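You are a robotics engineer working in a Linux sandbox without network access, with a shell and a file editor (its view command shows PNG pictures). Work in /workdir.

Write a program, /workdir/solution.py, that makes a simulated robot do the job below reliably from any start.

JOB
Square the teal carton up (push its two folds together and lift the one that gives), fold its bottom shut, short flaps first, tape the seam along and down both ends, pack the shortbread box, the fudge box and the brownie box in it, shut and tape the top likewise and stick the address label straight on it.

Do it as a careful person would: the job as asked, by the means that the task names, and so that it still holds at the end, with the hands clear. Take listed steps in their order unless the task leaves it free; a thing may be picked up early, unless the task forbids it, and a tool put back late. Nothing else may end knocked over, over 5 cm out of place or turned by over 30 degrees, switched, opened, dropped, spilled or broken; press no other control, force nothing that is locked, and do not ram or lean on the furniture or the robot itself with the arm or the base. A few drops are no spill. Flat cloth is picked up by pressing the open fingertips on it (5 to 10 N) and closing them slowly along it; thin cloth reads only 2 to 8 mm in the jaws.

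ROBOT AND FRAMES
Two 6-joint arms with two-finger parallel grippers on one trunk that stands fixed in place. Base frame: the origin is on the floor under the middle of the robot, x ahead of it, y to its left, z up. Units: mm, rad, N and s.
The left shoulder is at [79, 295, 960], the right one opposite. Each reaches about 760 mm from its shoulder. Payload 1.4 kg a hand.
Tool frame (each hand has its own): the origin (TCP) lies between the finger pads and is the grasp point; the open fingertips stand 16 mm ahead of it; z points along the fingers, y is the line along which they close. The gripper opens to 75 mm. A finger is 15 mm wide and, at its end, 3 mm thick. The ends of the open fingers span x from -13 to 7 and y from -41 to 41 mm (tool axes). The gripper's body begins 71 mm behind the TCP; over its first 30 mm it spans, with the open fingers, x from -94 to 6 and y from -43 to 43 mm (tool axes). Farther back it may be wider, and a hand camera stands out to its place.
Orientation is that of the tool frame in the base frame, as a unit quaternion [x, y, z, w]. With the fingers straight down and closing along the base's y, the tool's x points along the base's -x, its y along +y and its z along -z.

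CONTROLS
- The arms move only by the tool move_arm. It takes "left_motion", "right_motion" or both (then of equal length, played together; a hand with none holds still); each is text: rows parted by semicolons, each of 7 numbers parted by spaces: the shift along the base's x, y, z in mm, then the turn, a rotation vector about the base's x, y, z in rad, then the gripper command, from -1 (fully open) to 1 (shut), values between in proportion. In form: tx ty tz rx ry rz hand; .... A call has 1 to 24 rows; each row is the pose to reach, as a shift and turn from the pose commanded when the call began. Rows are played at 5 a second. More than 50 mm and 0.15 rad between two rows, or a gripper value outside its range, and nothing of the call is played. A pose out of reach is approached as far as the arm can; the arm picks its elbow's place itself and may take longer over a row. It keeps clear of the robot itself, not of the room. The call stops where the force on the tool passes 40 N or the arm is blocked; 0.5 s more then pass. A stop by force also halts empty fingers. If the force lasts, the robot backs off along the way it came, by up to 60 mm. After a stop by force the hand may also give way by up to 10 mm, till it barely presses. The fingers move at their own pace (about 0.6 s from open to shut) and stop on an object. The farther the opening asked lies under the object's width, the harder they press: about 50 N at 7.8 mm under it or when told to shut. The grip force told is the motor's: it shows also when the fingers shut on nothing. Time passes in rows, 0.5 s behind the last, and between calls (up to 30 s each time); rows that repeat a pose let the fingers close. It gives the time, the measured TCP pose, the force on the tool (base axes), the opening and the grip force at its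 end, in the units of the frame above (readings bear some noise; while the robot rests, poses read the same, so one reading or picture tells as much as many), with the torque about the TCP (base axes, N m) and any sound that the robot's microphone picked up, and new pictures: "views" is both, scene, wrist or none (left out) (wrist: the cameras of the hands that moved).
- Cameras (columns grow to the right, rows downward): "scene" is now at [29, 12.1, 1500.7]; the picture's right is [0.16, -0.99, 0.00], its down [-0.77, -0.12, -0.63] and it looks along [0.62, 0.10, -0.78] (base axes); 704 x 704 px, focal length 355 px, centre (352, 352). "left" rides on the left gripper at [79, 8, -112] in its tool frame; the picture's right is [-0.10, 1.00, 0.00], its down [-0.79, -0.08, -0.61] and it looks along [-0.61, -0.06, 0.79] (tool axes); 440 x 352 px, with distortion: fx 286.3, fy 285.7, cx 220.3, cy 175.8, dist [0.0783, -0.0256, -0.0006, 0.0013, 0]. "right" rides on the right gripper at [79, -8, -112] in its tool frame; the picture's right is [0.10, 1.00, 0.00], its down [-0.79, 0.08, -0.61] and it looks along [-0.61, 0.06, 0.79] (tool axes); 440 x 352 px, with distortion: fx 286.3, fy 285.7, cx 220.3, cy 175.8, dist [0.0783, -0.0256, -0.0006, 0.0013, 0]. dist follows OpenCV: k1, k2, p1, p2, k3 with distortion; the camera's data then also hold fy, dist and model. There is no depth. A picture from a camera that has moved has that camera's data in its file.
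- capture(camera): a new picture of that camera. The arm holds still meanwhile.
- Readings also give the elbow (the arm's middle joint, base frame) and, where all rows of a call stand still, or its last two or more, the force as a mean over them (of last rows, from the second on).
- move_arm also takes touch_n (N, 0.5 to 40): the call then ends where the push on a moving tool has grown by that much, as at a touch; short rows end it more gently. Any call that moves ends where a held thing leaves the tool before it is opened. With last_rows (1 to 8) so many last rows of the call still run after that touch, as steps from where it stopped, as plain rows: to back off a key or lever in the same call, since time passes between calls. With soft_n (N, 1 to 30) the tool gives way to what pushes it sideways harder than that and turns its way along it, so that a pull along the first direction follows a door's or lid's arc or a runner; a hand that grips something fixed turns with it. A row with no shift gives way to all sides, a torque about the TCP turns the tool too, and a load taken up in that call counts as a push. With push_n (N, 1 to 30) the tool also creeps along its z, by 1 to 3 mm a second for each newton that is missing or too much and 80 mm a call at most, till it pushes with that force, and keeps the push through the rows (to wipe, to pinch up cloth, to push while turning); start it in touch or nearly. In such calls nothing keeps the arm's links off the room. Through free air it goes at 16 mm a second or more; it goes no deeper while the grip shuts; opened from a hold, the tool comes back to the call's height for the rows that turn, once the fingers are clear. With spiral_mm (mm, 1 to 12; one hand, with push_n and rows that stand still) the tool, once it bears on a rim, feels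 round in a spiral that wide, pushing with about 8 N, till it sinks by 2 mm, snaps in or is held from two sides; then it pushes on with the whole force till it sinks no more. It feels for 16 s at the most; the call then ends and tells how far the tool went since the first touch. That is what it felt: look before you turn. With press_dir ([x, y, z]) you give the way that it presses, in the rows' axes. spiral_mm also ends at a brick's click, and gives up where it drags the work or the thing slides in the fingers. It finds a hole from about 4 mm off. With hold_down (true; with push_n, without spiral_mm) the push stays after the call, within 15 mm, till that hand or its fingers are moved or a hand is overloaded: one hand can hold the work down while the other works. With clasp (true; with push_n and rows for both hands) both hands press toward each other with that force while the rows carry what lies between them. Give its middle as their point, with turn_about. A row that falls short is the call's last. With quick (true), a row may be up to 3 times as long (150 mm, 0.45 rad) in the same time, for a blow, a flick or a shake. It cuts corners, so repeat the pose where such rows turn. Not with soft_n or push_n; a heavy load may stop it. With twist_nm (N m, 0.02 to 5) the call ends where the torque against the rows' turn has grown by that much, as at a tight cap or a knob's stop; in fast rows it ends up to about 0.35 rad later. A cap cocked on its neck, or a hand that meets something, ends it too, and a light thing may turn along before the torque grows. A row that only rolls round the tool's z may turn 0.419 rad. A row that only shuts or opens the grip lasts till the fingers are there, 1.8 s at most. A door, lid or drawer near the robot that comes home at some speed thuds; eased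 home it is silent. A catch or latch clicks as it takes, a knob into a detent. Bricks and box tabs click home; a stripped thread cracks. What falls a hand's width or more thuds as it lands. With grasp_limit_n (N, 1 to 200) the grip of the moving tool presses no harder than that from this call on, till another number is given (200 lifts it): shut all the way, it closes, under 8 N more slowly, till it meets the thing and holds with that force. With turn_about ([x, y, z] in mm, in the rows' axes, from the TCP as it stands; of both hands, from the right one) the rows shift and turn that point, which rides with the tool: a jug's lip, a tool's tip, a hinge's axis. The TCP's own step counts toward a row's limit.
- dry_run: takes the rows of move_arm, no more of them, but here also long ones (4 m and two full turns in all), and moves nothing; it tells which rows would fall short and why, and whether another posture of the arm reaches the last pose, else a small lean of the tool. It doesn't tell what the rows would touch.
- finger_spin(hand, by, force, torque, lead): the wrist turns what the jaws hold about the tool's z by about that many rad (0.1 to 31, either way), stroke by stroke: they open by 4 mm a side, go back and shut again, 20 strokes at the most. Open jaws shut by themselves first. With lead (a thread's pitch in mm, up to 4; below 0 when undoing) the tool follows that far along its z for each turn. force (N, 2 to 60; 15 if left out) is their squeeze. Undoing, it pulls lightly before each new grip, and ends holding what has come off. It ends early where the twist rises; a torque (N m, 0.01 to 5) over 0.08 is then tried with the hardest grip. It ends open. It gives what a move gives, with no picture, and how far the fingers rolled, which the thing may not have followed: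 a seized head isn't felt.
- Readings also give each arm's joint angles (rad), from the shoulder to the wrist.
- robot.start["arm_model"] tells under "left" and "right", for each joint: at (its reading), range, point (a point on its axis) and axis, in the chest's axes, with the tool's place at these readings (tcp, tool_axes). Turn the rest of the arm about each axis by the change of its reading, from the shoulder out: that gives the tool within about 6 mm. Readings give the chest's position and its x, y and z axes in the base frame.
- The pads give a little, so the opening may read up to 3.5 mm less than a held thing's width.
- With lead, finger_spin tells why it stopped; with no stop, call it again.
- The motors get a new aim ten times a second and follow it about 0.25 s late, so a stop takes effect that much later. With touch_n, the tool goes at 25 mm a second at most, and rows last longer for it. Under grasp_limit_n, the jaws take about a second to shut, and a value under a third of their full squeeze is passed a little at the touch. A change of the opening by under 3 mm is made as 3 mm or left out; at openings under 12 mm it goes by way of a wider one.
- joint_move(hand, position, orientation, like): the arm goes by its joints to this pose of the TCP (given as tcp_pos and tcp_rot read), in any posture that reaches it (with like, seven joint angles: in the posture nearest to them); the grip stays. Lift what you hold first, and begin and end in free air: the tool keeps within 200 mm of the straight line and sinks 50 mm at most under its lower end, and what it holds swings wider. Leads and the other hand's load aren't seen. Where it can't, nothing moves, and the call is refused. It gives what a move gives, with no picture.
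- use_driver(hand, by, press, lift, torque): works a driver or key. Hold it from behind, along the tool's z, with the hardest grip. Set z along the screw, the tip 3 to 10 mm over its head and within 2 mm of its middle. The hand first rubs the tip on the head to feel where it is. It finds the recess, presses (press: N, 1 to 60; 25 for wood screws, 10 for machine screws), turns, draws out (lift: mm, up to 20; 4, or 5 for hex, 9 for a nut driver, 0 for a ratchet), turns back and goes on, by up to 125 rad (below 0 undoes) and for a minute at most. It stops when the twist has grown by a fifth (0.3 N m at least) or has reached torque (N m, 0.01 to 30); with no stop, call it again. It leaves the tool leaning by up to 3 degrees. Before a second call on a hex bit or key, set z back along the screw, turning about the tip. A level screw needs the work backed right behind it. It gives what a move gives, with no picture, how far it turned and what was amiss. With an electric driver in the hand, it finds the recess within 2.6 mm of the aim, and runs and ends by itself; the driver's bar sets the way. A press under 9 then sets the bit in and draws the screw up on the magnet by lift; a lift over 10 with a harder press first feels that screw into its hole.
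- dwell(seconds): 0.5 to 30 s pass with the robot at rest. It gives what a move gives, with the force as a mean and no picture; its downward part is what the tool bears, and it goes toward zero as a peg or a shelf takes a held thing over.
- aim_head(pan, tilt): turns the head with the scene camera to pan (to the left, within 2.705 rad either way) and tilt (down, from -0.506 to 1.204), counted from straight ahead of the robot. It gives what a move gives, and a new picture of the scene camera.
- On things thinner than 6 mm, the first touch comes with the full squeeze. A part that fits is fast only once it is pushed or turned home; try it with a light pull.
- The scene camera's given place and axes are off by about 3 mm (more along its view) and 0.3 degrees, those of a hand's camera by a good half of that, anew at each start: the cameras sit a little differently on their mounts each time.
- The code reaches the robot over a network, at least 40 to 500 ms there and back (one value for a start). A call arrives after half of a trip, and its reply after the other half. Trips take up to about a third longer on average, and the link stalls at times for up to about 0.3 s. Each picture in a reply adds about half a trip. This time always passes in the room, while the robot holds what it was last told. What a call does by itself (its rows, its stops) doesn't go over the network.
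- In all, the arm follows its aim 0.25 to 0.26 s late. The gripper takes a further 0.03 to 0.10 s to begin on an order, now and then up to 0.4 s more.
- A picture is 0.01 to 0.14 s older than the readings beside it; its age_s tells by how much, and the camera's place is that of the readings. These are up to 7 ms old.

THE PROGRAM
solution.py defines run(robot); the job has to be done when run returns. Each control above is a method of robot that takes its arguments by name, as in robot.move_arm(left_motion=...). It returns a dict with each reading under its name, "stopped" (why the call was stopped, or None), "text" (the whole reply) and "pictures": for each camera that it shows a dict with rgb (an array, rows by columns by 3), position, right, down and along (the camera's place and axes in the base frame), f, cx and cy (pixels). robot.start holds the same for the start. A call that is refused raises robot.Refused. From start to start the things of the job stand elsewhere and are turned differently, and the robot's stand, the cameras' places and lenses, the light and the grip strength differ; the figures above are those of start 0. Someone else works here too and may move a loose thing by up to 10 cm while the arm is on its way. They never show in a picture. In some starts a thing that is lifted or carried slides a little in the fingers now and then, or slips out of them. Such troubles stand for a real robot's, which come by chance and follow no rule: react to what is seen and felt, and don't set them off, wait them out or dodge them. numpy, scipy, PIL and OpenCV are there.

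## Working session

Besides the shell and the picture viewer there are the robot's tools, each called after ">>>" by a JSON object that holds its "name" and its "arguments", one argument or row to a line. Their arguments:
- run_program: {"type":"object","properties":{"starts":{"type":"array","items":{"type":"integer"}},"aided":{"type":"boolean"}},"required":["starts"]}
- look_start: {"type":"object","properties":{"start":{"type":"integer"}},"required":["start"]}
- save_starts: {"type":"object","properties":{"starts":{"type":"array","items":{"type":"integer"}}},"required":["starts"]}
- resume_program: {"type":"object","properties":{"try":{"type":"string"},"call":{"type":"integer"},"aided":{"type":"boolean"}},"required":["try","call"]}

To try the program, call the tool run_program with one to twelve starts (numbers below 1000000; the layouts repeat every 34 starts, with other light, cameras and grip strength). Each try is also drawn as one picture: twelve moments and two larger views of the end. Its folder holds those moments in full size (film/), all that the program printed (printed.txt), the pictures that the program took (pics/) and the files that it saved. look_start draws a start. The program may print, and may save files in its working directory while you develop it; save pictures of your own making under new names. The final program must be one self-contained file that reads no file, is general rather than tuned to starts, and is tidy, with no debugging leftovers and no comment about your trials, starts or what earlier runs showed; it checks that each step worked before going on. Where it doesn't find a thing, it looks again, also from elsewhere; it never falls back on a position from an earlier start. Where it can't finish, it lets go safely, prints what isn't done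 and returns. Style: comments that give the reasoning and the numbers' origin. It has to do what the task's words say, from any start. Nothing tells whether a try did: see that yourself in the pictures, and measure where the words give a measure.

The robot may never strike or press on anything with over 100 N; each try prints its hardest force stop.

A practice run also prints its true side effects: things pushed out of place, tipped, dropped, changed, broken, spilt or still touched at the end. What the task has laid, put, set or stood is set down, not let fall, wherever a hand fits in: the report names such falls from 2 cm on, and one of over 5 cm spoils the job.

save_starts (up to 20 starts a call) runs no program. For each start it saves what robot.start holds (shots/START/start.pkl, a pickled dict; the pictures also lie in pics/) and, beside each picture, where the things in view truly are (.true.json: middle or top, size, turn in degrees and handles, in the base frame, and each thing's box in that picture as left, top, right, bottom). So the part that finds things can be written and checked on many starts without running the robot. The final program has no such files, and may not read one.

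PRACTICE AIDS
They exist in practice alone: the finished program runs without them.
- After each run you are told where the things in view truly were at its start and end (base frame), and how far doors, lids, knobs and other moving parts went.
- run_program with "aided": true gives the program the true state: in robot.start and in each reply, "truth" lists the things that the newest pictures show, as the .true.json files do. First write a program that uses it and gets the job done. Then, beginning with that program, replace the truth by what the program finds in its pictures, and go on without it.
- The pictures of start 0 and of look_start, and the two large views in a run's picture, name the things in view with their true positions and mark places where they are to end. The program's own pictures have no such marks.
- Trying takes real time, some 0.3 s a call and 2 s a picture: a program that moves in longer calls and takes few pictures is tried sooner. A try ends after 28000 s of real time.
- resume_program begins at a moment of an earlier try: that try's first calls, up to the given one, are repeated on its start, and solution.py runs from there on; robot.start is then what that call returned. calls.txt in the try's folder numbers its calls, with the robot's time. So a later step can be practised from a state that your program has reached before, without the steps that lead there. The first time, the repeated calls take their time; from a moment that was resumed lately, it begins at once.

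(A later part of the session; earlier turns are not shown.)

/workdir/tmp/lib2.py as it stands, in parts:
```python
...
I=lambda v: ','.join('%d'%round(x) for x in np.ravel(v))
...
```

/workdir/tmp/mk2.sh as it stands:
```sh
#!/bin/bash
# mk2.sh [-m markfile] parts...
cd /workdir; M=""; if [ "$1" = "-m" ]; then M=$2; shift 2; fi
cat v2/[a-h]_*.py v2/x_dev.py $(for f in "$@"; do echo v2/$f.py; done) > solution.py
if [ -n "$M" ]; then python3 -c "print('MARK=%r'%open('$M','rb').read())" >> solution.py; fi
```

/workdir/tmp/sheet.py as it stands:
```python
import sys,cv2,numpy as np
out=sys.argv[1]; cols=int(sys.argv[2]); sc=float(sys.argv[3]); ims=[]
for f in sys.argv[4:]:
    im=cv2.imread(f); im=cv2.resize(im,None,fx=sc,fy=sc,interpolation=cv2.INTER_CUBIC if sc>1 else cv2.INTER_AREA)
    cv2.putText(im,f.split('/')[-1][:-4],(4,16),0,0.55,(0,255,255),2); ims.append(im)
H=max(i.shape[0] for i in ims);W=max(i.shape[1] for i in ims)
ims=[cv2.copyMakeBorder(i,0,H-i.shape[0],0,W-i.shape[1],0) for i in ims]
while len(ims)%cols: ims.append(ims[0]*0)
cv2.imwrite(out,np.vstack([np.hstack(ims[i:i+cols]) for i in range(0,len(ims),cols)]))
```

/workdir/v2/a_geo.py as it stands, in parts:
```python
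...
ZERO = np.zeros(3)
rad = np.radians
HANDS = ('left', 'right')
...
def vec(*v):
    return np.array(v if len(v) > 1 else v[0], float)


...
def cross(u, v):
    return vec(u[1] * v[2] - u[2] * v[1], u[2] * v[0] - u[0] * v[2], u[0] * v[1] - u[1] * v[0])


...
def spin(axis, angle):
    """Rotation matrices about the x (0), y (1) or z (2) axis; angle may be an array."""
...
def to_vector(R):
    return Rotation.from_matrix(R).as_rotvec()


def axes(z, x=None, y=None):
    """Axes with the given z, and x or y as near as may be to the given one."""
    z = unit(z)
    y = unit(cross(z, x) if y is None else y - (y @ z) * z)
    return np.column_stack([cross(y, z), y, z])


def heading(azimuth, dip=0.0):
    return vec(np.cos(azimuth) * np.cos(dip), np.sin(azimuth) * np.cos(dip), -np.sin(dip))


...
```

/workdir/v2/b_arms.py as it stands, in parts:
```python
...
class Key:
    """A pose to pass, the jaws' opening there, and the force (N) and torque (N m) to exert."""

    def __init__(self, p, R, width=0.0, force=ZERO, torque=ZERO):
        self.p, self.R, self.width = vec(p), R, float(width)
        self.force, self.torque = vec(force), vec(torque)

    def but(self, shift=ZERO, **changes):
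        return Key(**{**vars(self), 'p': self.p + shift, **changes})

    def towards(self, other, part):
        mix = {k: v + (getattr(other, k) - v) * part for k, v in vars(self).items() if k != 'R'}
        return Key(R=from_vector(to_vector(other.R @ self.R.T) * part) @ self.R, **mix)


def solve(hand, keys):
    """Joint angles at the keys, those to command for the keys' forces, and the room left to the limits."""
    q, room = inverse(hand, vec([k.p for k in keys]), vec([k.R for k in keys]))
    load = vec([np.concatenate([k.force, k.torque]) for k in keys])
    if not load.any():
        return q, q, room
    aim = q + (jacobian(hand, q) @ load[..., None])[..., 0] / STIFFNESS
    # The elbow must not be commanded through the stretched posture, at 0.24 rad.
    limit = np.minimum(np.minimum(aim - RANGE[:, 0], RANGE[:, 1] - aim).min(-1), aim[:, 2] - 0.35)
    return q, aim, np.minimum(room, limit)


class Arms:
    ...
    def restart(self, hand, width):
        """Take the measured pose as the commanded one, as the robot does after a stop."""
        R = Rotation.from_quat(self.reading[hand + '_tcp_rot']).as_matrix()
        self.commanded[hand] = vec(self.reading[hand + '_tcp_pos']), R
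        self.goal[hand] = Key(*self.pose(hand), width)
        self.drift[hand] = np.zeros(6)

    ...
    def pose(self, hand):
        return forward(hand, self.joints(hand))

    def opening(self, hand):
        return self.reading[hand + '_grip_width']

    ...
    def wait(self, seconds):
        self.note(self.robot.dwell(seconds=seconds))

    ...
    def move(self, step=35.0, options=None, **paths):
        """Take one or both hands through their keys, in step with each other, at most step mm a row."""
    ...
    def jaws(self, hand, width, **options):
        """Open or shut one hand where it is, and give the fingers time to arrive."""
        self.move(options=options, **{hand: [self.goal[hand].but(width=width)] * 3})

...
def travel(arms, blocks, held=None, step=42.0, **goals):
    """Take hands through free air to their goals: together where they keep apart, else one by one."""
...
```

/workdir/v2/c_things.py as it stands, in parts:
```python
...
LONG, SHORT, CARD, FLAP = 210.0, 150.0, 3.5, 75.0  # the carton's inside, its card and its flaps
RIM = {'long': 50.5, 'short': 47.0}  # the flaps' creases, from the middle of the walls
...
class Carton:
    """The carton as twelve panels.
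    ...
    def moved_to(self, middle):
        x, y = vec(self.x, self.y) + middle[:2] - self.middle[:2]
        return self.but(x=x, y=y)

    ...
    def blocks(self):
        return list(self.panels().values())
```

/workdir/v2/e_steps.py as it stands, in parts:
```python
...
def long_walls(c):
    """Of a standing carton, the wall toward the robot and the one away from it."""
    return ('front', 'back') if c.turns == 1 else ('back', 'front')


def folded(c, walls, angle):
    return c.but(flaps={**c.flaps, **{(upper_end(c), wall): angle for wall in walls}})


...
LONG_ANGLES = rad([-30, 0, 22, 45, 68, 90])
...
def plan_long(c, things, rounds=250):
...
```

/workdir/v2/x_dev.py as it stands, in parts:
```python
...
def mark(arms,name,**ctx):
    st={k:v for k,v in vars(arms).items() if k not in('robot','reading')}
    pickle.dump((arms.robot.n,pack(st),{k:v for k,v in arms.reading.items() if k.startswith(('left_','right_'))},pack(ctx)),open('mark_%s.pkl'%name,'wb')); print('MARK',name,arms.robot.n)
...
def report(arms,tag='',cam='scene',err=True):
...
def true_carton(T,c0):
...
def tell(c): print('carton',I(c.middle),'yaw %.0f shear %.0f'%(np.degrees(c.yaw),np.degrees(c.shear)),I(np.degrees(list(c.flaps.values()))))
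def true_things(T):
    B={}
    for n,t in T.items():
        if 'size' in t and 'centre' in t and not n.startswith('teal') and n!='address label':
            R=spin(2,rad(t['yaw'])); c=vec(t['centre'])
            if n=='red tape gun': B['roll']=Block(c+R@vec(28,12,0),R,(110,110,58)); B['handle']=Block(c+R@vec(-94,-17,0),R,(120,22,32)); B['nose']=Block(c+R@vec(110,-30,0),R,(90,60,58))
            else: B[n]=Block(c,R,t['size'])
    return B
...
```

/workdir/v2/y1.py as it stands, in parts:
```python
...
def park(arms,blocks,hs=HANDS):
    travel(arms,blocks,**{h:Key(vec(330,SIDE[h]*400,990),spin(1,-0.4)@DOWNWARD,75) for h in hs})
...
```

```bash
cd /workdir; cat runs/028_start24/printed.txt | cut -c1-260 | head -50; ls runs/028_start24/pics runs/017_start24/pics | grep png | tr '\n' ' '
```

```text
{'name': 'red tape gun', 'centre': [508.0, -444.0, 769.0], 'size': [307.0, 125.0, 58.0], 'yaw': 62.0, 'tilt': 0, 'foot_top_z': [740.0, 798.0], 'handles': [[480.0, -535.0, 769.0]]} [ 610.52 -335.5   769.  ]
q (array([-0.56,  1.05,  1.14,  0.96,  0.17,  1.5 ]), np.float64(0.5583678494732771))
lifted roller 617,-341,875 err 2,0,6 1,-1,-1 F 8,-5,-7 w22 | handle 1,-5,-3 ctr 94,12,-3
lowest roller 824.9881536686294
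over roller 528,-232,844 err 8,-2,9 0,-1,0 F 7,-2,-5 w22 | handle 4,2,4 ctr 98,17,4
MARK gun 18
touch roller 526,-227,772 err 6,3,7 0,-1,1 F 1,-1,0 w22 | handle 2,2,4 ctr 96,17,4
4N roller 520,-228,763 err 0,2,-2 0,0,1 F 0,-1,4 w22 | handle 1,2,4 ctr 96,17,3
8N roller 519,-228,762 err -1,2,-3 0,0,0 F 0,-1,7 w22 | handle 0,1,4 ctr 94,17,3
50 roller 502,-192,764 err 3,-7,-1 -1,0,-1 F 4,0,4 w22 | handle 0,2,4 ctr 94,17,3
100 roller 483,-144,765 err 5,-4,0 -1,-1,-1 F 7,-1,2 w22 | handle 1,1,4 ctr 95,18,4
MARK laid 28
up roller 485,-138,801 err 7,2,6 1,-1,-1 F 0,-1,-10 w22 | handle 5,2,4 ctr 98,18,5
taken
000_left.png 000_right.png 000_scene.png 002_scene.png 010_left.png 011_scene.png 014_left.png 015_scene.png 017_left.png 018_scene.png 020_left.png 021_scene.png 023_left.png 024_scene.png 026_left.png 027_scene.png 029_left.png 030_scene.png 032_left.png 033_scene.png 000_left.png 000_right.png 000_scene.png 003_scene.png 012_scene.png 020_scene.png 023_scene.png 025_scene.png 027_scene.png 029_scene.png 031_scene.png 033_scene.png 035_scene.png 
```

View /workdir/runs/028_start24/film.png

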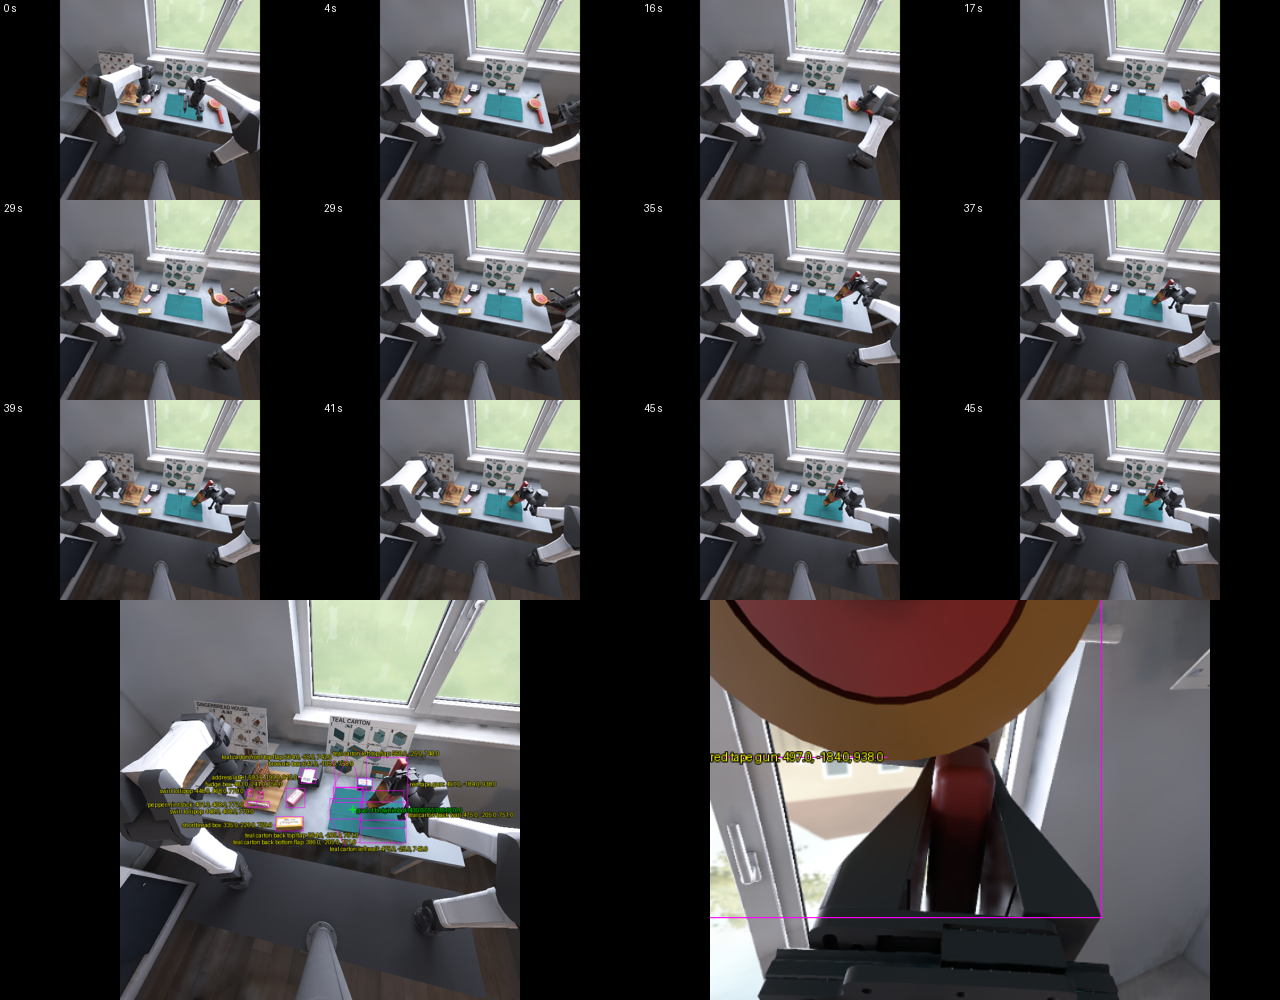

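```bash
cd /workdir; python3 tmp/sheet.py tmp/s.png 3 1.0 runs/028_start24/pics/{014,017,020,026,029,032}_left.png; ls tmp/*.png
```

```text
tmp/a.png
tmp/m0.png
tmp/m1.png
tmp/m2.png
tmp/s.png[ WARN:0@0.007] global loadsave.cpp:275 findDecoder imread_('runs/028_start24/pics/014_left.png'): can't open/read file: check file path/integrity
Traceback (most recent call last):
  File "/workdir/tmp/sheet.py", line 4, in <module>
    im=cv2.imread(f); im=cv2.resize(im,None,fx=sc,fy=sc,interpolation=cv2.INTER_CUBIC if sc>1 else cv2.INTER_AREA)
                         ~~~~~~~~~~^^^^^^^^^^^^^^^^^^^^^^^^^^^^^^^^^^^^^^^^^^^^^^^^^^^^^^^^^^^^^^^^^^^^^^^^^^^^^^^
cv2.error: OpenCV(4.12.0) /io/opencv/modules/imgproc/src/resize.cpp:4208: error: (-215:Assertion failed) !ssize.empty() in function 'resize'
```

View /workdir/tmp/s.png

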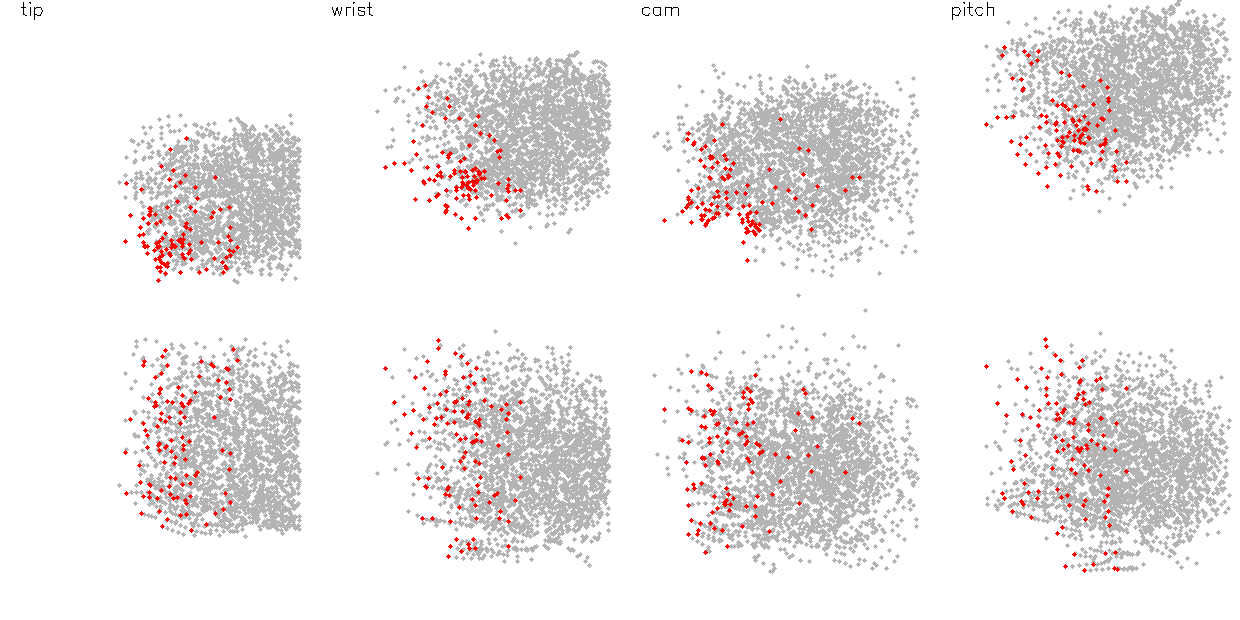

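```bash
cd /workdir; ls runs/028_start24/pics/*.png | xargs -n1 basename | tr '\n' ' '; echo; ls runs/017_start24/pics/*.png | xargs -n1 basename | tr '\n' ' '; for r in runs/00[2-9]*; do echo $r $(ls $r/pics/*.png | wc -l); done
```

```text
000_left.png 000_right.png 000_scene.png 003_scene.png 012_scene.png 020_scene.png 023_scene.png 025_scene.png 027_scene.png 029_scene.png 031_scene.png 033_scene.png 035_scene.png 
000_left.png 000_right.png 000_scene.png 002_scene.png 010_left.png 011_scene.png 014_left.png 015_scene.png 017_left.png 018_scene.png 020_left.png 021_scene.png 023_left.png 024_scene.png 026_left.png 027_scene.png 029_left.png 030_scene.png 032_left.png 033_scene.png runs/002_start1 3
runs/004_start19 13
runs/005_start19 8
runs/006_start6 3
runs/007_start6 4
runs/008_start6 16
runs/009_start14 32
runs/009_start24 32
runs/009_start9 32
```

```bash
cd /workdir; python3 tmp/sheet.py tmp/s.png 3 1.0 runs/017_start24/pics/{010,014,017,026,029,032}_left.png; python3 tmp/sheet.py tmp/a.png 4 0.7 $(ls runs/004_start19/pics/*_{left,right}.png | tail -8)
```

```text
(no output)
```

View /workdir/tmp/s.png

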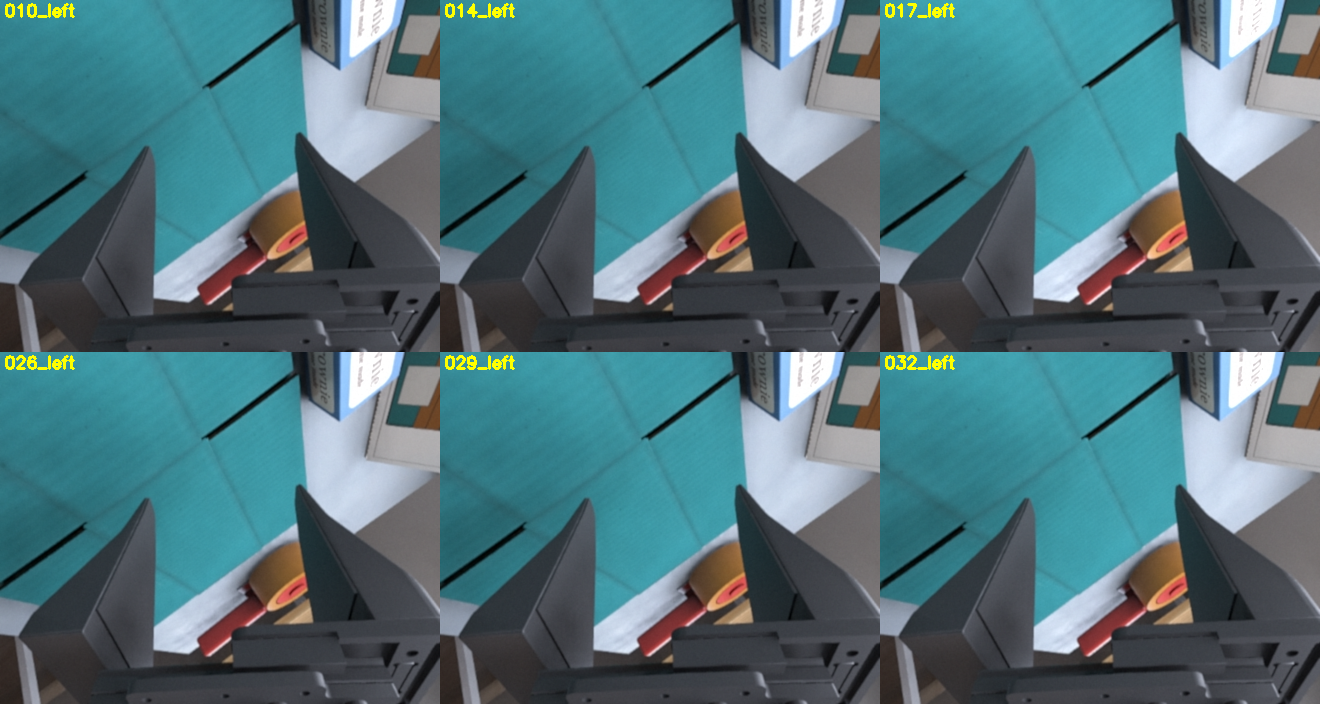

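View /workdir/tmp/a.png

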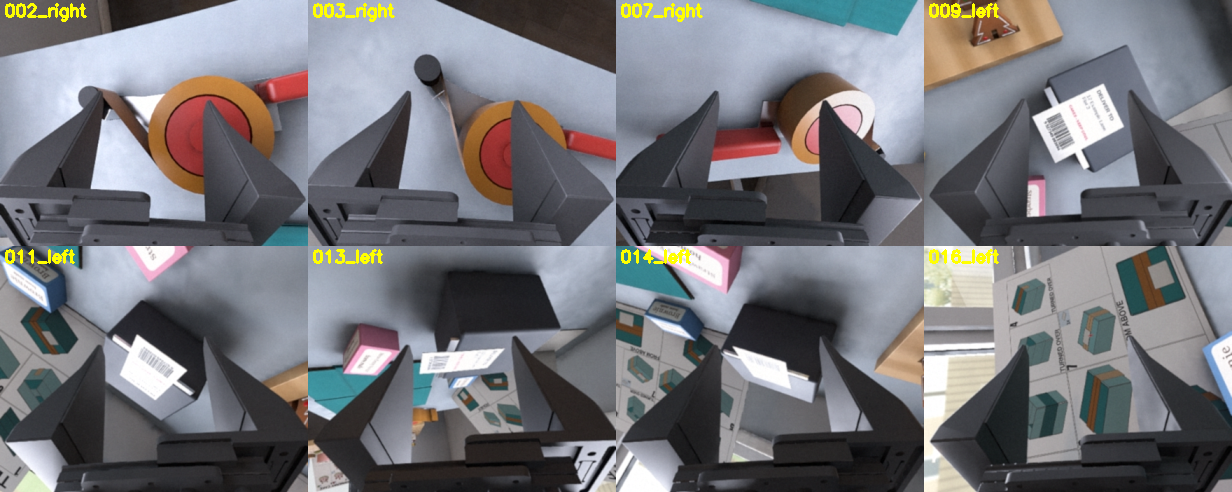

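```bash
cd /workdir; python3 - <<'E'
import cv2,numpy as np
a=cv2.imread('runs/004_start19/pics/003_right.png')[40:300,120:380]; b=cv2.imread('runs/004_start19/pics/002_right.png')[70:330,70:330]
g=lambda i:(255*(cv2.resize(i,None,fx=2.4,fy=2.4,interpolation=cv2.INTER_CUBIC)/255.)**0.6).astype('uint8')
cv2.imwrite('tmp/s.png',np.hstack([g(a),g(b)]))
E
python3 tmp/sheet.py tmp/a.png 3 1.0 $(ls runs/005_start19/pics/*_{left,right}.png | grep -v 000_) 2>&1 | tail -1
```

```text
(no output)
```

View /workdir/tmp/s.png

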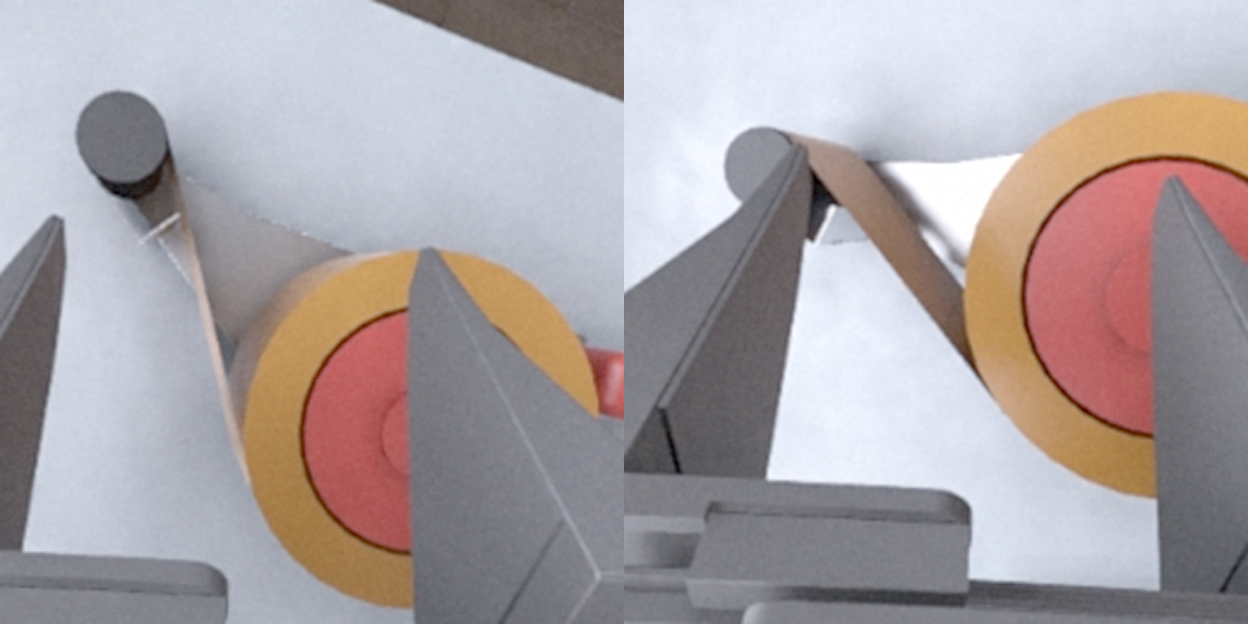

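View /workdir/tmp/a.png

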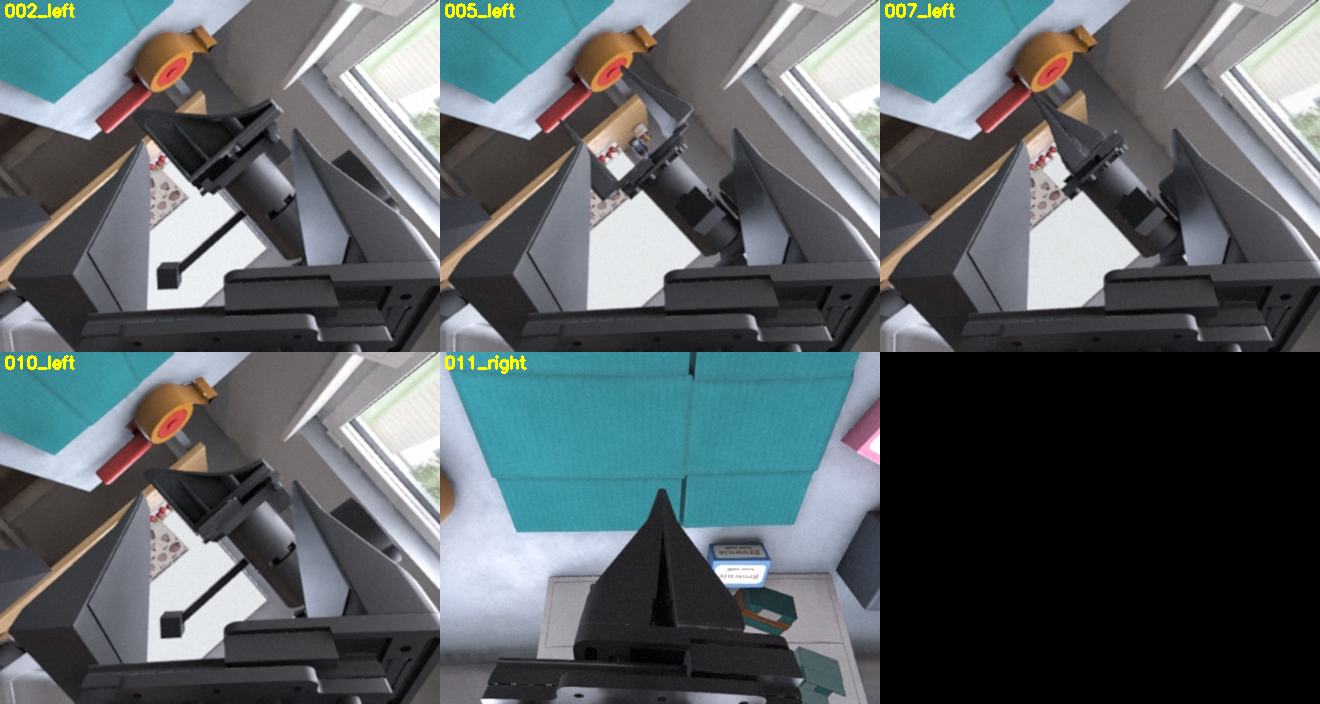

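```bash
cd /workdir; python3 - <<'E'
import re
s=open('v2/b_arms.py').read()
s=s.replace('''    """A pose to pass, the jaws' opening there, and the force (N) and torque (N m) to exert."""

    def __init__(self, p, R, width=0.0, force=ZERO, torque=ZERO):
        self.p, self.R, self.width = vec(p), R, float(width)
        self.force, self.torque = vec(force), vec(torque)
''','''    """A pose to pass, the jaws' opening there, and the force (N) and torque (N m) to exert.

    weight (N) is what the hand carries besides, at centre in the tool's axes.
    """

    weight, centre = 0.0, ZERO

    def __init__(self, p, R, width=0.0, force=ZERO, torque=ZERO, weight=0.0, centre=ZERO):
        self.p, self.R, self.width = vec(p), R, float(width)
        self.force, self.torque, self.weight, self.centre = vec(force), vec(torque), weight, centre

    def load(self):
        lift = self.weight * Z
        return np.concatenate([self.force + lift, self.torque + cross(self.R @ self.centre, lift) / 1000])
''')
s=s.replace("load = vec([np.concatenate([k.force, k.torque]) for k in keys])","load = vec([k.load() for k in keys])")
s=s.replace("""        self.goal[hand] = Key(*self.pose(hand), width)
""","""        self.goal[hand] = Key(*self.pose(hand), width)
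""")
open('v2/b_arms.py','w').write(s)
open('v2/f_tape.py','w').write('''

# ------------------------------------------------------------------ taping
# The gun's own axes: x from handle to nose, y toward the side with the roll, z off the table
# when it lies there; the origin is the middle of its roller.

ROLLER = 12.0
GUN_WEIGHT, GUN_CENTRE = 5.0, vec(-125, 41, 0)
GUN_BALLS = vec([[x, 29, 0, 19] for x in (-280, -250, -220, -190)] + [[0, 0, z, 13] for z in (-17, 17)] + [[-40, 22, 0, 30]]
                + [[-113 + 25 * np.cos(a), 58 + 25 * np.sin(a), 0, 38] for a in rad(np.arange(0, 360, 60))])


def gun_grip(lean, way, along):
    """Fingertips and tool axes, in the gun's axes, for a grip on its handle; way 1 has the camera toward the nose."""
    return vec(along - 235, 29, -17), axes(vec(np.sin(lean), 0, -np.cos(lean)), x=way * X)


WORK_GRIP = gun_grip(rad(10), 1, 52)


def gun_key(roller, G, force=ZERO, grip=WORK_GRIP):
    p, R = roller + G @ grip[0], G @ grip[1]
    return Key(p, R, 0, force, cross(roller - p, force) / 1000, GUN_WEIGHT, (GUN_CENTRE - grip[0]) @ grip[1])


def gun_held(grip=WORK_GRIP):
    return np.column_stack([(GUN_BALLS[:, :3] - grip[0]) @ grip[1], GUN_BALLS[:, 3]])


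def gun_axes(ahead, pitch):
    """The gun standing on its roller; at a pitch over a right angle its handle leans ahead."""
    nose, side = ahead * np.cos(pitch) - Z * np.sin(pitch), cross(Z, ahead)
    return np.column_stack([nose, cross(side, nose), side])


def lid(c):
    """The middle of the seam on a standing carton whose upper flaps are shut."""
    return c.middle + (RIM['long'] + CARD / 2) * Z


def roller_at(c, gone):
    """The roller's middle, and the way it presses, so far along the tape from the middle of the seam."""
    ahead, half, bend = -c.R[:, 0], LONG / 2 + CARD, ROLLER * np.pi / 2
    over = max(abs(gone) - half, 0)
    turn = min(over, bend) / ROLLER
    out = Z * np.cos(turn) + np.sign(gone) * ahead * np.sin(turn)
    return lid(c) + ahead * np.clip(gone, -half, half) + ROLLER * out - max(over - bend, 0) * Z, -out


def tape_key(c, gone, pitch, press, off=0.0):
    roller, inward = roller_at(c, gone)
    return gun_key(roller - off * inward, gun_axes(-c.R[:, 0], pitch), press * inward)


def seam_key(c, along, dip, turn=0.0, press=13.0):
    """The left hand's fingertips, one on each long flap, so far from the middle of the seam."""
    z = heading(c.yaw + turn, dip)
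    return Key(lid(c) - along * c.R[:, 0] + 6 * np.cos(dip) * Z, axes(z, y=cross(Z, z)), 36, -press * Z)
''')
E
cat > tmp/t.py <<'E'
exec(open('/workdir/tmp/lib2.py').read())
for turns in (1,3):
  for yaw in (-85,-70,-55):
    for x,y in((460,-82),(420,-60),(400,0)):
        c=Carton(0,0,rad(yaw),turns,rad(90)).moved_to(vec(x,y))
        o=[]
        for g,ps in ((-175,(50,70,90)),(-108,(70,90,110)),(0,(90,120,140)),(108,(90,120,140)),(175,(90,110,125,140))):
            o.append(I([100*solve('right',[tape_key(c,g,rad(p),4)])[2][0] for p in ps]))
        print(turns,yaw,x,y,' | '.join(o),'  L',I([100*solve('left',[seam_key(c,50,rad(d))])[2][0] for d in (45,60,75)]))
E
python3 tmp/t.py
```

```text
1 -85 460 -82 56,61,68 | 80,90,97 | 101,63,47 | 76,48,35 | 65,45,33,25   L 75,41,-22
1 -85 420 -60 40,49,59 | 69,82,86 | 87,52,37 | 64,39,27 | 53,35,24,16   L 84,55,25
1 -85 400 0 28,45,62 | 67,86,67 | 69,41,28 | 52,25,-48 | 42,26,17,-38   L 83,60,40
1 -70 460 -82 66,88,82 | 100,101,96 | 99,93,71 | 108,70,53 | 93,69,54,43   L 96,58,-7
1 -70 420 -60 68,72,70 | 88,90,89 | 92,80,59 | 94,59,44 | 83,58,44,33   L 103,68,34
1 -70 400 0 61,64,69 | 82,90,95 | 100,67,50 | 80,51,38 | 69,48,36,27   L 96,73,47
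1 -55 460 -82 47,63,87 | 74,98,102 | 103,93,84 | 99,96,74 | 80,87,78,63   L 107,66,7
1 -55 420 -60 49,67,87 | 79,105,92 | 94,90,85 | 95,83,62 | 76,84,65,51   L 105,76,38
1 -55 400 0 63,84,84 | 95,102,96 | 99,97,75 | 108,73,56 | 90,73,57,45   L 84,81,51
3 -85 460 -82 31,44,48 | 57,64,73 | 78,63,47 | 76,48,35 | 65,45,33,25   L 93,68,21
3 -85 420 -60 23,29,37 | 44,55,67 | 72,52,37 | 64,39,27 | 53,35,24,16   L 93,81,54
3 -85 400 0 13,24,40 | 41,60,67 | 69,41,28 | 52,31,-13 | 42,26,17,-16   L 88,88,66
3 -70 460 -82 56,69,64 | 82,77,72 | 75,86,71 | 87,70,53 | 76,69,54,43   L 112,84,41
3 -70 420 -60 46,56,50 | 66,65,64 | 67,80,59 | 84,59,44 | 73,58,44,33   L 101,95,61
3 -70 400 0 34,47,49 | 59,65,71 | 76,67,50 | 80,51,38 | 69,48,36,27   L 80,101,74
3 -55 460 -82 47,63,84 | 74,96,79 | 79,71,68 | 75,85,74 | 61,70,69,59   L 112,92,49
3 -55 420 -60 49,67,69 | 79,81,68 | 69,67,69 | 71,83,62 | 57,71,65,51   L 90,102,66
3 -55 400 0 59,71,66 | 86,79,72 | 74,83,75 | 84,73,56 | 72,73,57,45   L 68,99,78
```

```bash
cd /workdir; cat >> v2/y1.py <<'E'
def fold_long(arms,c,things):
    K,m,v=plan_long(c,things); print('long',I(m),v)
    travel(arms,things+c.blocks(),**{h:k[0] for h,k in K.items()})
    for i in range(1,len(K['left']),2):
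        arms.move(step=10,**{h:k[i:i+2] for h,k in K.items()}); report(arms,'l%d'%np.degrees(LONG_ANGLES[i:i+2][-1]))
    arms.wait(8); report(arms,'dwelt')
    arms.move(step=20,**{h:[a.but(force=ZERO) for a in k[-2:1:-1]]+[k[2].but(60*Z,force=ZERO)] for h,k in K.items()}); report(arms,'off')
def true_gun(T):
    t=T['red tape gun']; G=spin(2,rad(t['yaw'])); return vec(t['handles'][0])+G@vec(235,-29,0),G
def pivot_gun(arms,roller,G,angle,things):
    P,T=gun_grip(0,-1,40); k=Key(roller+G@P+3*Z,G@T,48)
    travel(arms,things,right=k.but(70*Z)); arms.move(right=k,step=15); arms.jaws('right',0,grasp_limit_n=200)
    m=roller+G@GUN_CENTRE
    arms.move(step=20,right=[Key(m+spin(2,a)@(k.p-m),spin(2,a)@k.R) for a in np.linspace(0,angle,13)[1:]]); arms.jaws('right',48)
    arms.move(right=arms.goal['right'].but(110*Z))
    return m+spin(2,angle)@(roller-m),spin(2,angle)@G
def lift_gun(arms,roller,G,things):
    k=gun_key(roller,G); free=k.but(width=48,weight=0)
    travel(arms,things,right=free.but(80*Z)); arms.move(right=free,step=15); arms.jaws('right',0); print('gun grip',arms.opening('right'))
    arms.move(right=[k.but(weight=2.5),k.but(10*Z),k.but(20*Z),k.but(100*Z)],step=18)
def gun_now(arms):
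    p,R=arms.pose('right'); G=R@WORK_GRIP[1].T; return p-G@WORK_GRIP[0],G
def gshow(arms,c,tag):
    r,G=gun_now(arms); k=arms.goal['right']; G0=k.R@WORK_GRIP[1].T; F=axes(Z,x=-c.R[:,0])
    print('%s roller %s err %s %s'%(tag,I((r-lid(c))@F),I((r-k.p+G0@WORK_GRIP[0])@F),I(np.degrees(to_vector(G@G0.T))@F)),end=' ')
    T=report(arms,''); t=T.get('red tape gun')
    if t and 'handles' in t: print('     handle %s ctr %s'%(I((vec(t['handles'][0])-r)@G+(235,-29,0)),I((vec(t['centre'])-r)@G+(141,-46,0))))
    for n,t in T.items():
        if ('tape' in n or 'strip' in n) and n!='red tape gun': print('   ',{k:v for k,v in t.items() if k not in('box','foot_top_z')})
    return T
E
cat > v2/r4.py <<'E'
def main(arms,ctx):
    things=ctx['things']; c=ctx['c']; c=folded(c,HANDS,rad(88))
    fold_long(arms,c,things); c=folded(c,long_walls(c),rad(55)); park(arms,things+c.blocks()); T=report(arms,'long'); c=true_carton(T,c); tell(c)
    mark(arms,'long',c=c,things=things)
    B=true_things(T); things=[b for n,b in B.items() if n not in('roll','handle','nose')]
    roller,G=pivot_gun(arms,*true_gun(T),rad(60),things+c.blocks()); park(arms,things+c.blocks(),['right']); T=report(arms,'pivoted'); print(I(roller),I(true_gun(T)[0]))
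    lift_gun(arms,*true_gun(T),things+c.blocks()); gshow(arms,c,'lifted')
    travel(arms,things+c.blocks(),held={'right':gun_held()},right=tape_key(c,-175,rad(70),0,40)); gshow(arms,c,'ready')
    mark(arms,'gun',c=c,things=things)
E
tmp/mk2.sh -m runs/044_start24/mark_short.pkl y1 r4; python3 tmp/fake2.py 24
```

```text
long 75,103,202,17,78,91,112,211,44,80,44,44,116,227,27,125,82,104,221,10,125,131,40 [ -1.21   0.61  -1.31 -50.     0.57   0.79  -0.11   9.01]
. l22 . l68 . l90 . dwelt . off . long carton 462,-82,866 yaw -85 shear 88 55,88,55,88,0,0,0,0
MARK long 97
. pivoted 611,-335,769 649,-461,769
TROUBLE a pose is out of the right arm's reach [1016, 1130, 1112, 499, 313, 293]

sim 33 s, cpu 3 s
```

>>> {"name": "resume_program", "arguments": {
  "try": "044_start24",
  "call": 84,
  "aided": true
}}

```text
start 24: the program ran to its end; ended at 252 s after 30 calls; force stops 0; side effects: oc gun is still touched; picture: runs/045_start24/film.png
truly, at the start (base frame, mm): teal carton middle [475.0, -55.0, 742.0], turned -90.0 degrees; shortbread box middle [335.0, 226.0, 759.0], turned 105.0 degrees; teal carton inside top [430.0, -55.0, 818.0], turned -90.0 degrees; fudge box middle [483.0, 241.0, 756.0], turned 157.0 degrees; brownie box middle [641.0, -105.0, 758.0], turned -86.0 degrees; address label middle [593.0, 195.0, 815.0], turned -90.0 degrees; teal carton back bottom flap middle [386.0, -205.0, 751.0], turned to 0.0 degrees (shut 90.0, open 0.0); teal carton front bottom flap middle [386.0, -55.0, 742.0], turned to 0.0 degrees (shut 90.0, open 0.0); teal carton left bottom flap middle [390.0, -25.0, 748.0], turned to 0.0 degrees (shut 90.0, open 0.0); teal carton back wall middle [475.0, -205.0, 751.0], turned to 178.0 degrees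 (shut 90.0, open 0.0); swirl lollipop middle [448.0, 408.0, 779.0], turned -90.0 degrees; peppermint stick middle [401.0, 408.0, 772.0], turned 0.0 degrees; teal carton left wall middle [475.0, -25.0, 748.0], turned to 2.0 degrees (shut 90.0, open 0.0); teal carton back top flap middle [564.0, -205.0, 751.0], turned to 0.0 degrees (shut 90.0, open 0.0); green-dotted tree biscuit middle [555.0, 386.0, 783.0], turned 0.0 degrees; label feeder middle [631.0, 195.0, 777.0], turned -90.0 degrees
truly, at the end (base frame, mm): shortbread box middle [335.0, 226.0, 759.0], turned 105.0 degrees; fudge box middle [483.0, 241.0, 756.0], turned 157.0 degrees; brownie box middle [643.0, -105.0, 758.0], turned -89.0 degrees; address label middle [593.0, 195.0, 815.0], turned -90.0 degrees; red tape gun middle [515.0, -318.0, 991.0], turned 111.0 degrees; swirl lollipop middle [448.0, 408.0, 779.0], turned -90.0 degrees; peppermint stick middle [401.0, 408.0, 772.0], turned 0.0 degrees; swirl lollipop middle [448.0, 468.0, 779.0], turned -90.0 degrees; biscuit holder middle [510.0, 408.0, 755.0], turned -90.0 degrees; gingerbread roof middle [555.0, 430.0, 792.0], turned 0.0 degrees; gingerbread roof middle [555.0, 474.0, 792.0], turned 0.0 degrees; green-dotted tree biscuit middle [555.0, 386.0, 783.0], turned 0.0 degrees; red-dotted tree biscuit middle [555.0, 342.0, 779.0], turned 0.0 degrees; carton leaflet middle [789.0, -80.0, 873.0], turned -90.0 degrees; grooved board middle [530.0, 680.0, 748.0], turned -90.0 degrees; label feeder middle [631.0, 195.0, 777.0], turned -90.0 degrees
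truly, parts that move: teal carton back bottom flap turns from 90 (shut) to 0 (open) degrees: 0 at the start, -52.7 to 0 on the way, -31.5 at the end; teal carton front bottom flap turns from 90 (shut) to 0 (open) degrees: 0 at the start, 0 to 4.7 on the way, 1.4 at the end; teal carton left bottom flap turns from 90 (shut) to 0 (open) degrees: 0 at the start, -0.3 to 153.2 on the way, 93.1 at the end; teal carton back wall turns from 90 (shut) to 0 (open) degrees: 178 at the start, 91.5 to 178 on the way, 92.6 at the end; teal carton left wall turns from 90 (shut) to 0 (open) degrees: 2 at the start, 2 to 88.5 on the way, 87.4 at the end; teal carton back top flap turns from 90 (shut) to 0 (open) degrees: 0 at the start, -5.2 to 0.6 on the way, -1.4 at the end; teal carton right bottom flap turns from 90 (shut) to 0 (open) degrees: -0.1 at the start, -0.2 to 136 on the way, 81.4 at the end; teal carton right wall turns from 90 (shut) to 0 (open) degrees: 88.4 at the start, 87.4 to 88.5 on the way, 87.4 at the end
long 75,103,202,17,78,91,112,211,44,80,44,44,116,227,27,125,82,104,221,10,125,131,40 [ -1.21   0.61  -1.31 -50.     0.57   0.79  -0.11   9.01]
l22 L e-31,-6,-24 f-1.9,1.6,1.2 R e18,-1,8 f0.2,-0.5,0.2 # bbf=-31 lbf=92 lw=87 rbf=81 | 492,-67,866 y109 t90
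l68 L e-19,8,-37 f-0.7,0.1,-0.6 R e-9,-11,-16 f2.4,1.3,-3.2 # bbf=-30 lbf=92 lw=87 rbf=81 | 481,-64,866 y112 t90
l90 L e-7,13,-34 f-0.7,0.2,-0.8 R e-31,-18,-29 f4.2,2.8,-4.5 # bbf=-52 btf=-5 fbf=4 ftf=1 lbf=92 lw=87 rbf=81 | 487,-58,866 y114 t90
dwelt L e-6,12,-33 f-0.8,0.3,-0.9 R e-31,-19,-30 f4.1,2.9,-4.3 # bbf=-52 btf=-5 fbf=4 ftf=1 lbf=93 lw=87 rbf=81 | 487,-58,866 y114 t90
off L e1,-1,0 f-0.2,0.2,-0.3 R e-1,2,-1 f0.1,-0.1,0.2 # bbf=-31 lbf=93 lw=87 rbf=81 | 486,-58,866 y114 t90
long L e-2,-2,2 f0.3,0.2,-0.4 R e1,0,1 f0.1,-0.1,-0.5 # bbf=-31 lbf=93 lw=87 | 486,-58,866 y114 t90
carton 414,-86,866 yaw -66 shear 87 -32,88,55,93,0,0,0,0
MARK long 97
pivoted L e-3,-2,1 f0.4,0.1,-0.2 R e3,-1,-3 f-1.2,0.3,2.4 # bbf=-31 lbf=93 lw=87 | 486,-58,866 y114 t90
611,-335,769 619,-340,769
gun grip 21.8
lifted roller -315,-87,-46 err 1,-4,3 0,-1,0  L e-4,-2,0 f0.3,0.1,0.1 R e2,3,1 f0.1,0.1,6.0 # lw=87 | 486,-58,866 y114 t90
     handle -3,-5,-2 ctr -3,-5,-3
ready roller -161,0,-44 err 0,0,4 -1,0,0  L e-4,-2,0 f0.3,0.1,0.2 R e-2,0,5 f1.8,0.7,3.6 # bbf=-31 lbf=93 lw=87 | 486,-58,866 y114 t90
     handle -1,4,2 ctr -1,1,0
MARK gun 113
```

```bash
cd /workdir; cat > tmp/crop.py <<'E'
import sys,cv2,numpy as np,glob
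# crop.py run x0 y0 w h scale cols ids...
run=glob.glob('/workdir/runs/%s_*'%sys.argv[1])[0] if '_' not in sys.argv[1] else '/workdir/runs/'+sys.argv[1]; x,y,w,h=map(int,sys.argv[2:6]); sc=float(sys.argv[6]); cols=int(sys.argv[7]); ims=[]
fs=sorted(glob.glob(run+'/pics/*_scene.png')); ids=sys.argv[8:]
if len(ids)==1 and ':' in ids[0]: fs=eval('fs[%s]'%ids[0])
else: fs=[fs[int(i)] for i in ids]
for f in fs:
    im=cv2.resize(cv2.imread(f)[y:y+h,x:x+w],None,fx=sc,fy=sc,interpolation=cv2.INTER_CUBIC); im=(255*(im/255.)**0.7).astype('uint8')
    cv2.putText(im,f.split('/')[-1][:-10],(4,16),0,0.55,(0,255,255),2); ims.append(im)
while len(ims)%cols: ims.append(ims[0]*0)
cv2.imwrite('/workdir/tmp/s.png',np.vstack([np.hstack(ims[i:i+cols]) for i in range(0,len(ims),cols)]))
E
ls runs/045_start24/pics/*.png | xargs -n1 basename | tr '\n' ' '; python3 tmp/crop.py 045 300 230 280 230 1.5 3 0:6
```

```text
113_scene.png 116_scene.png 118_scene.png 120_scene.png 122_scene.png 124_scene.png 126_scene.png 135_scene.png 140_scene.png 143_scene.png 144_scene.png 
```

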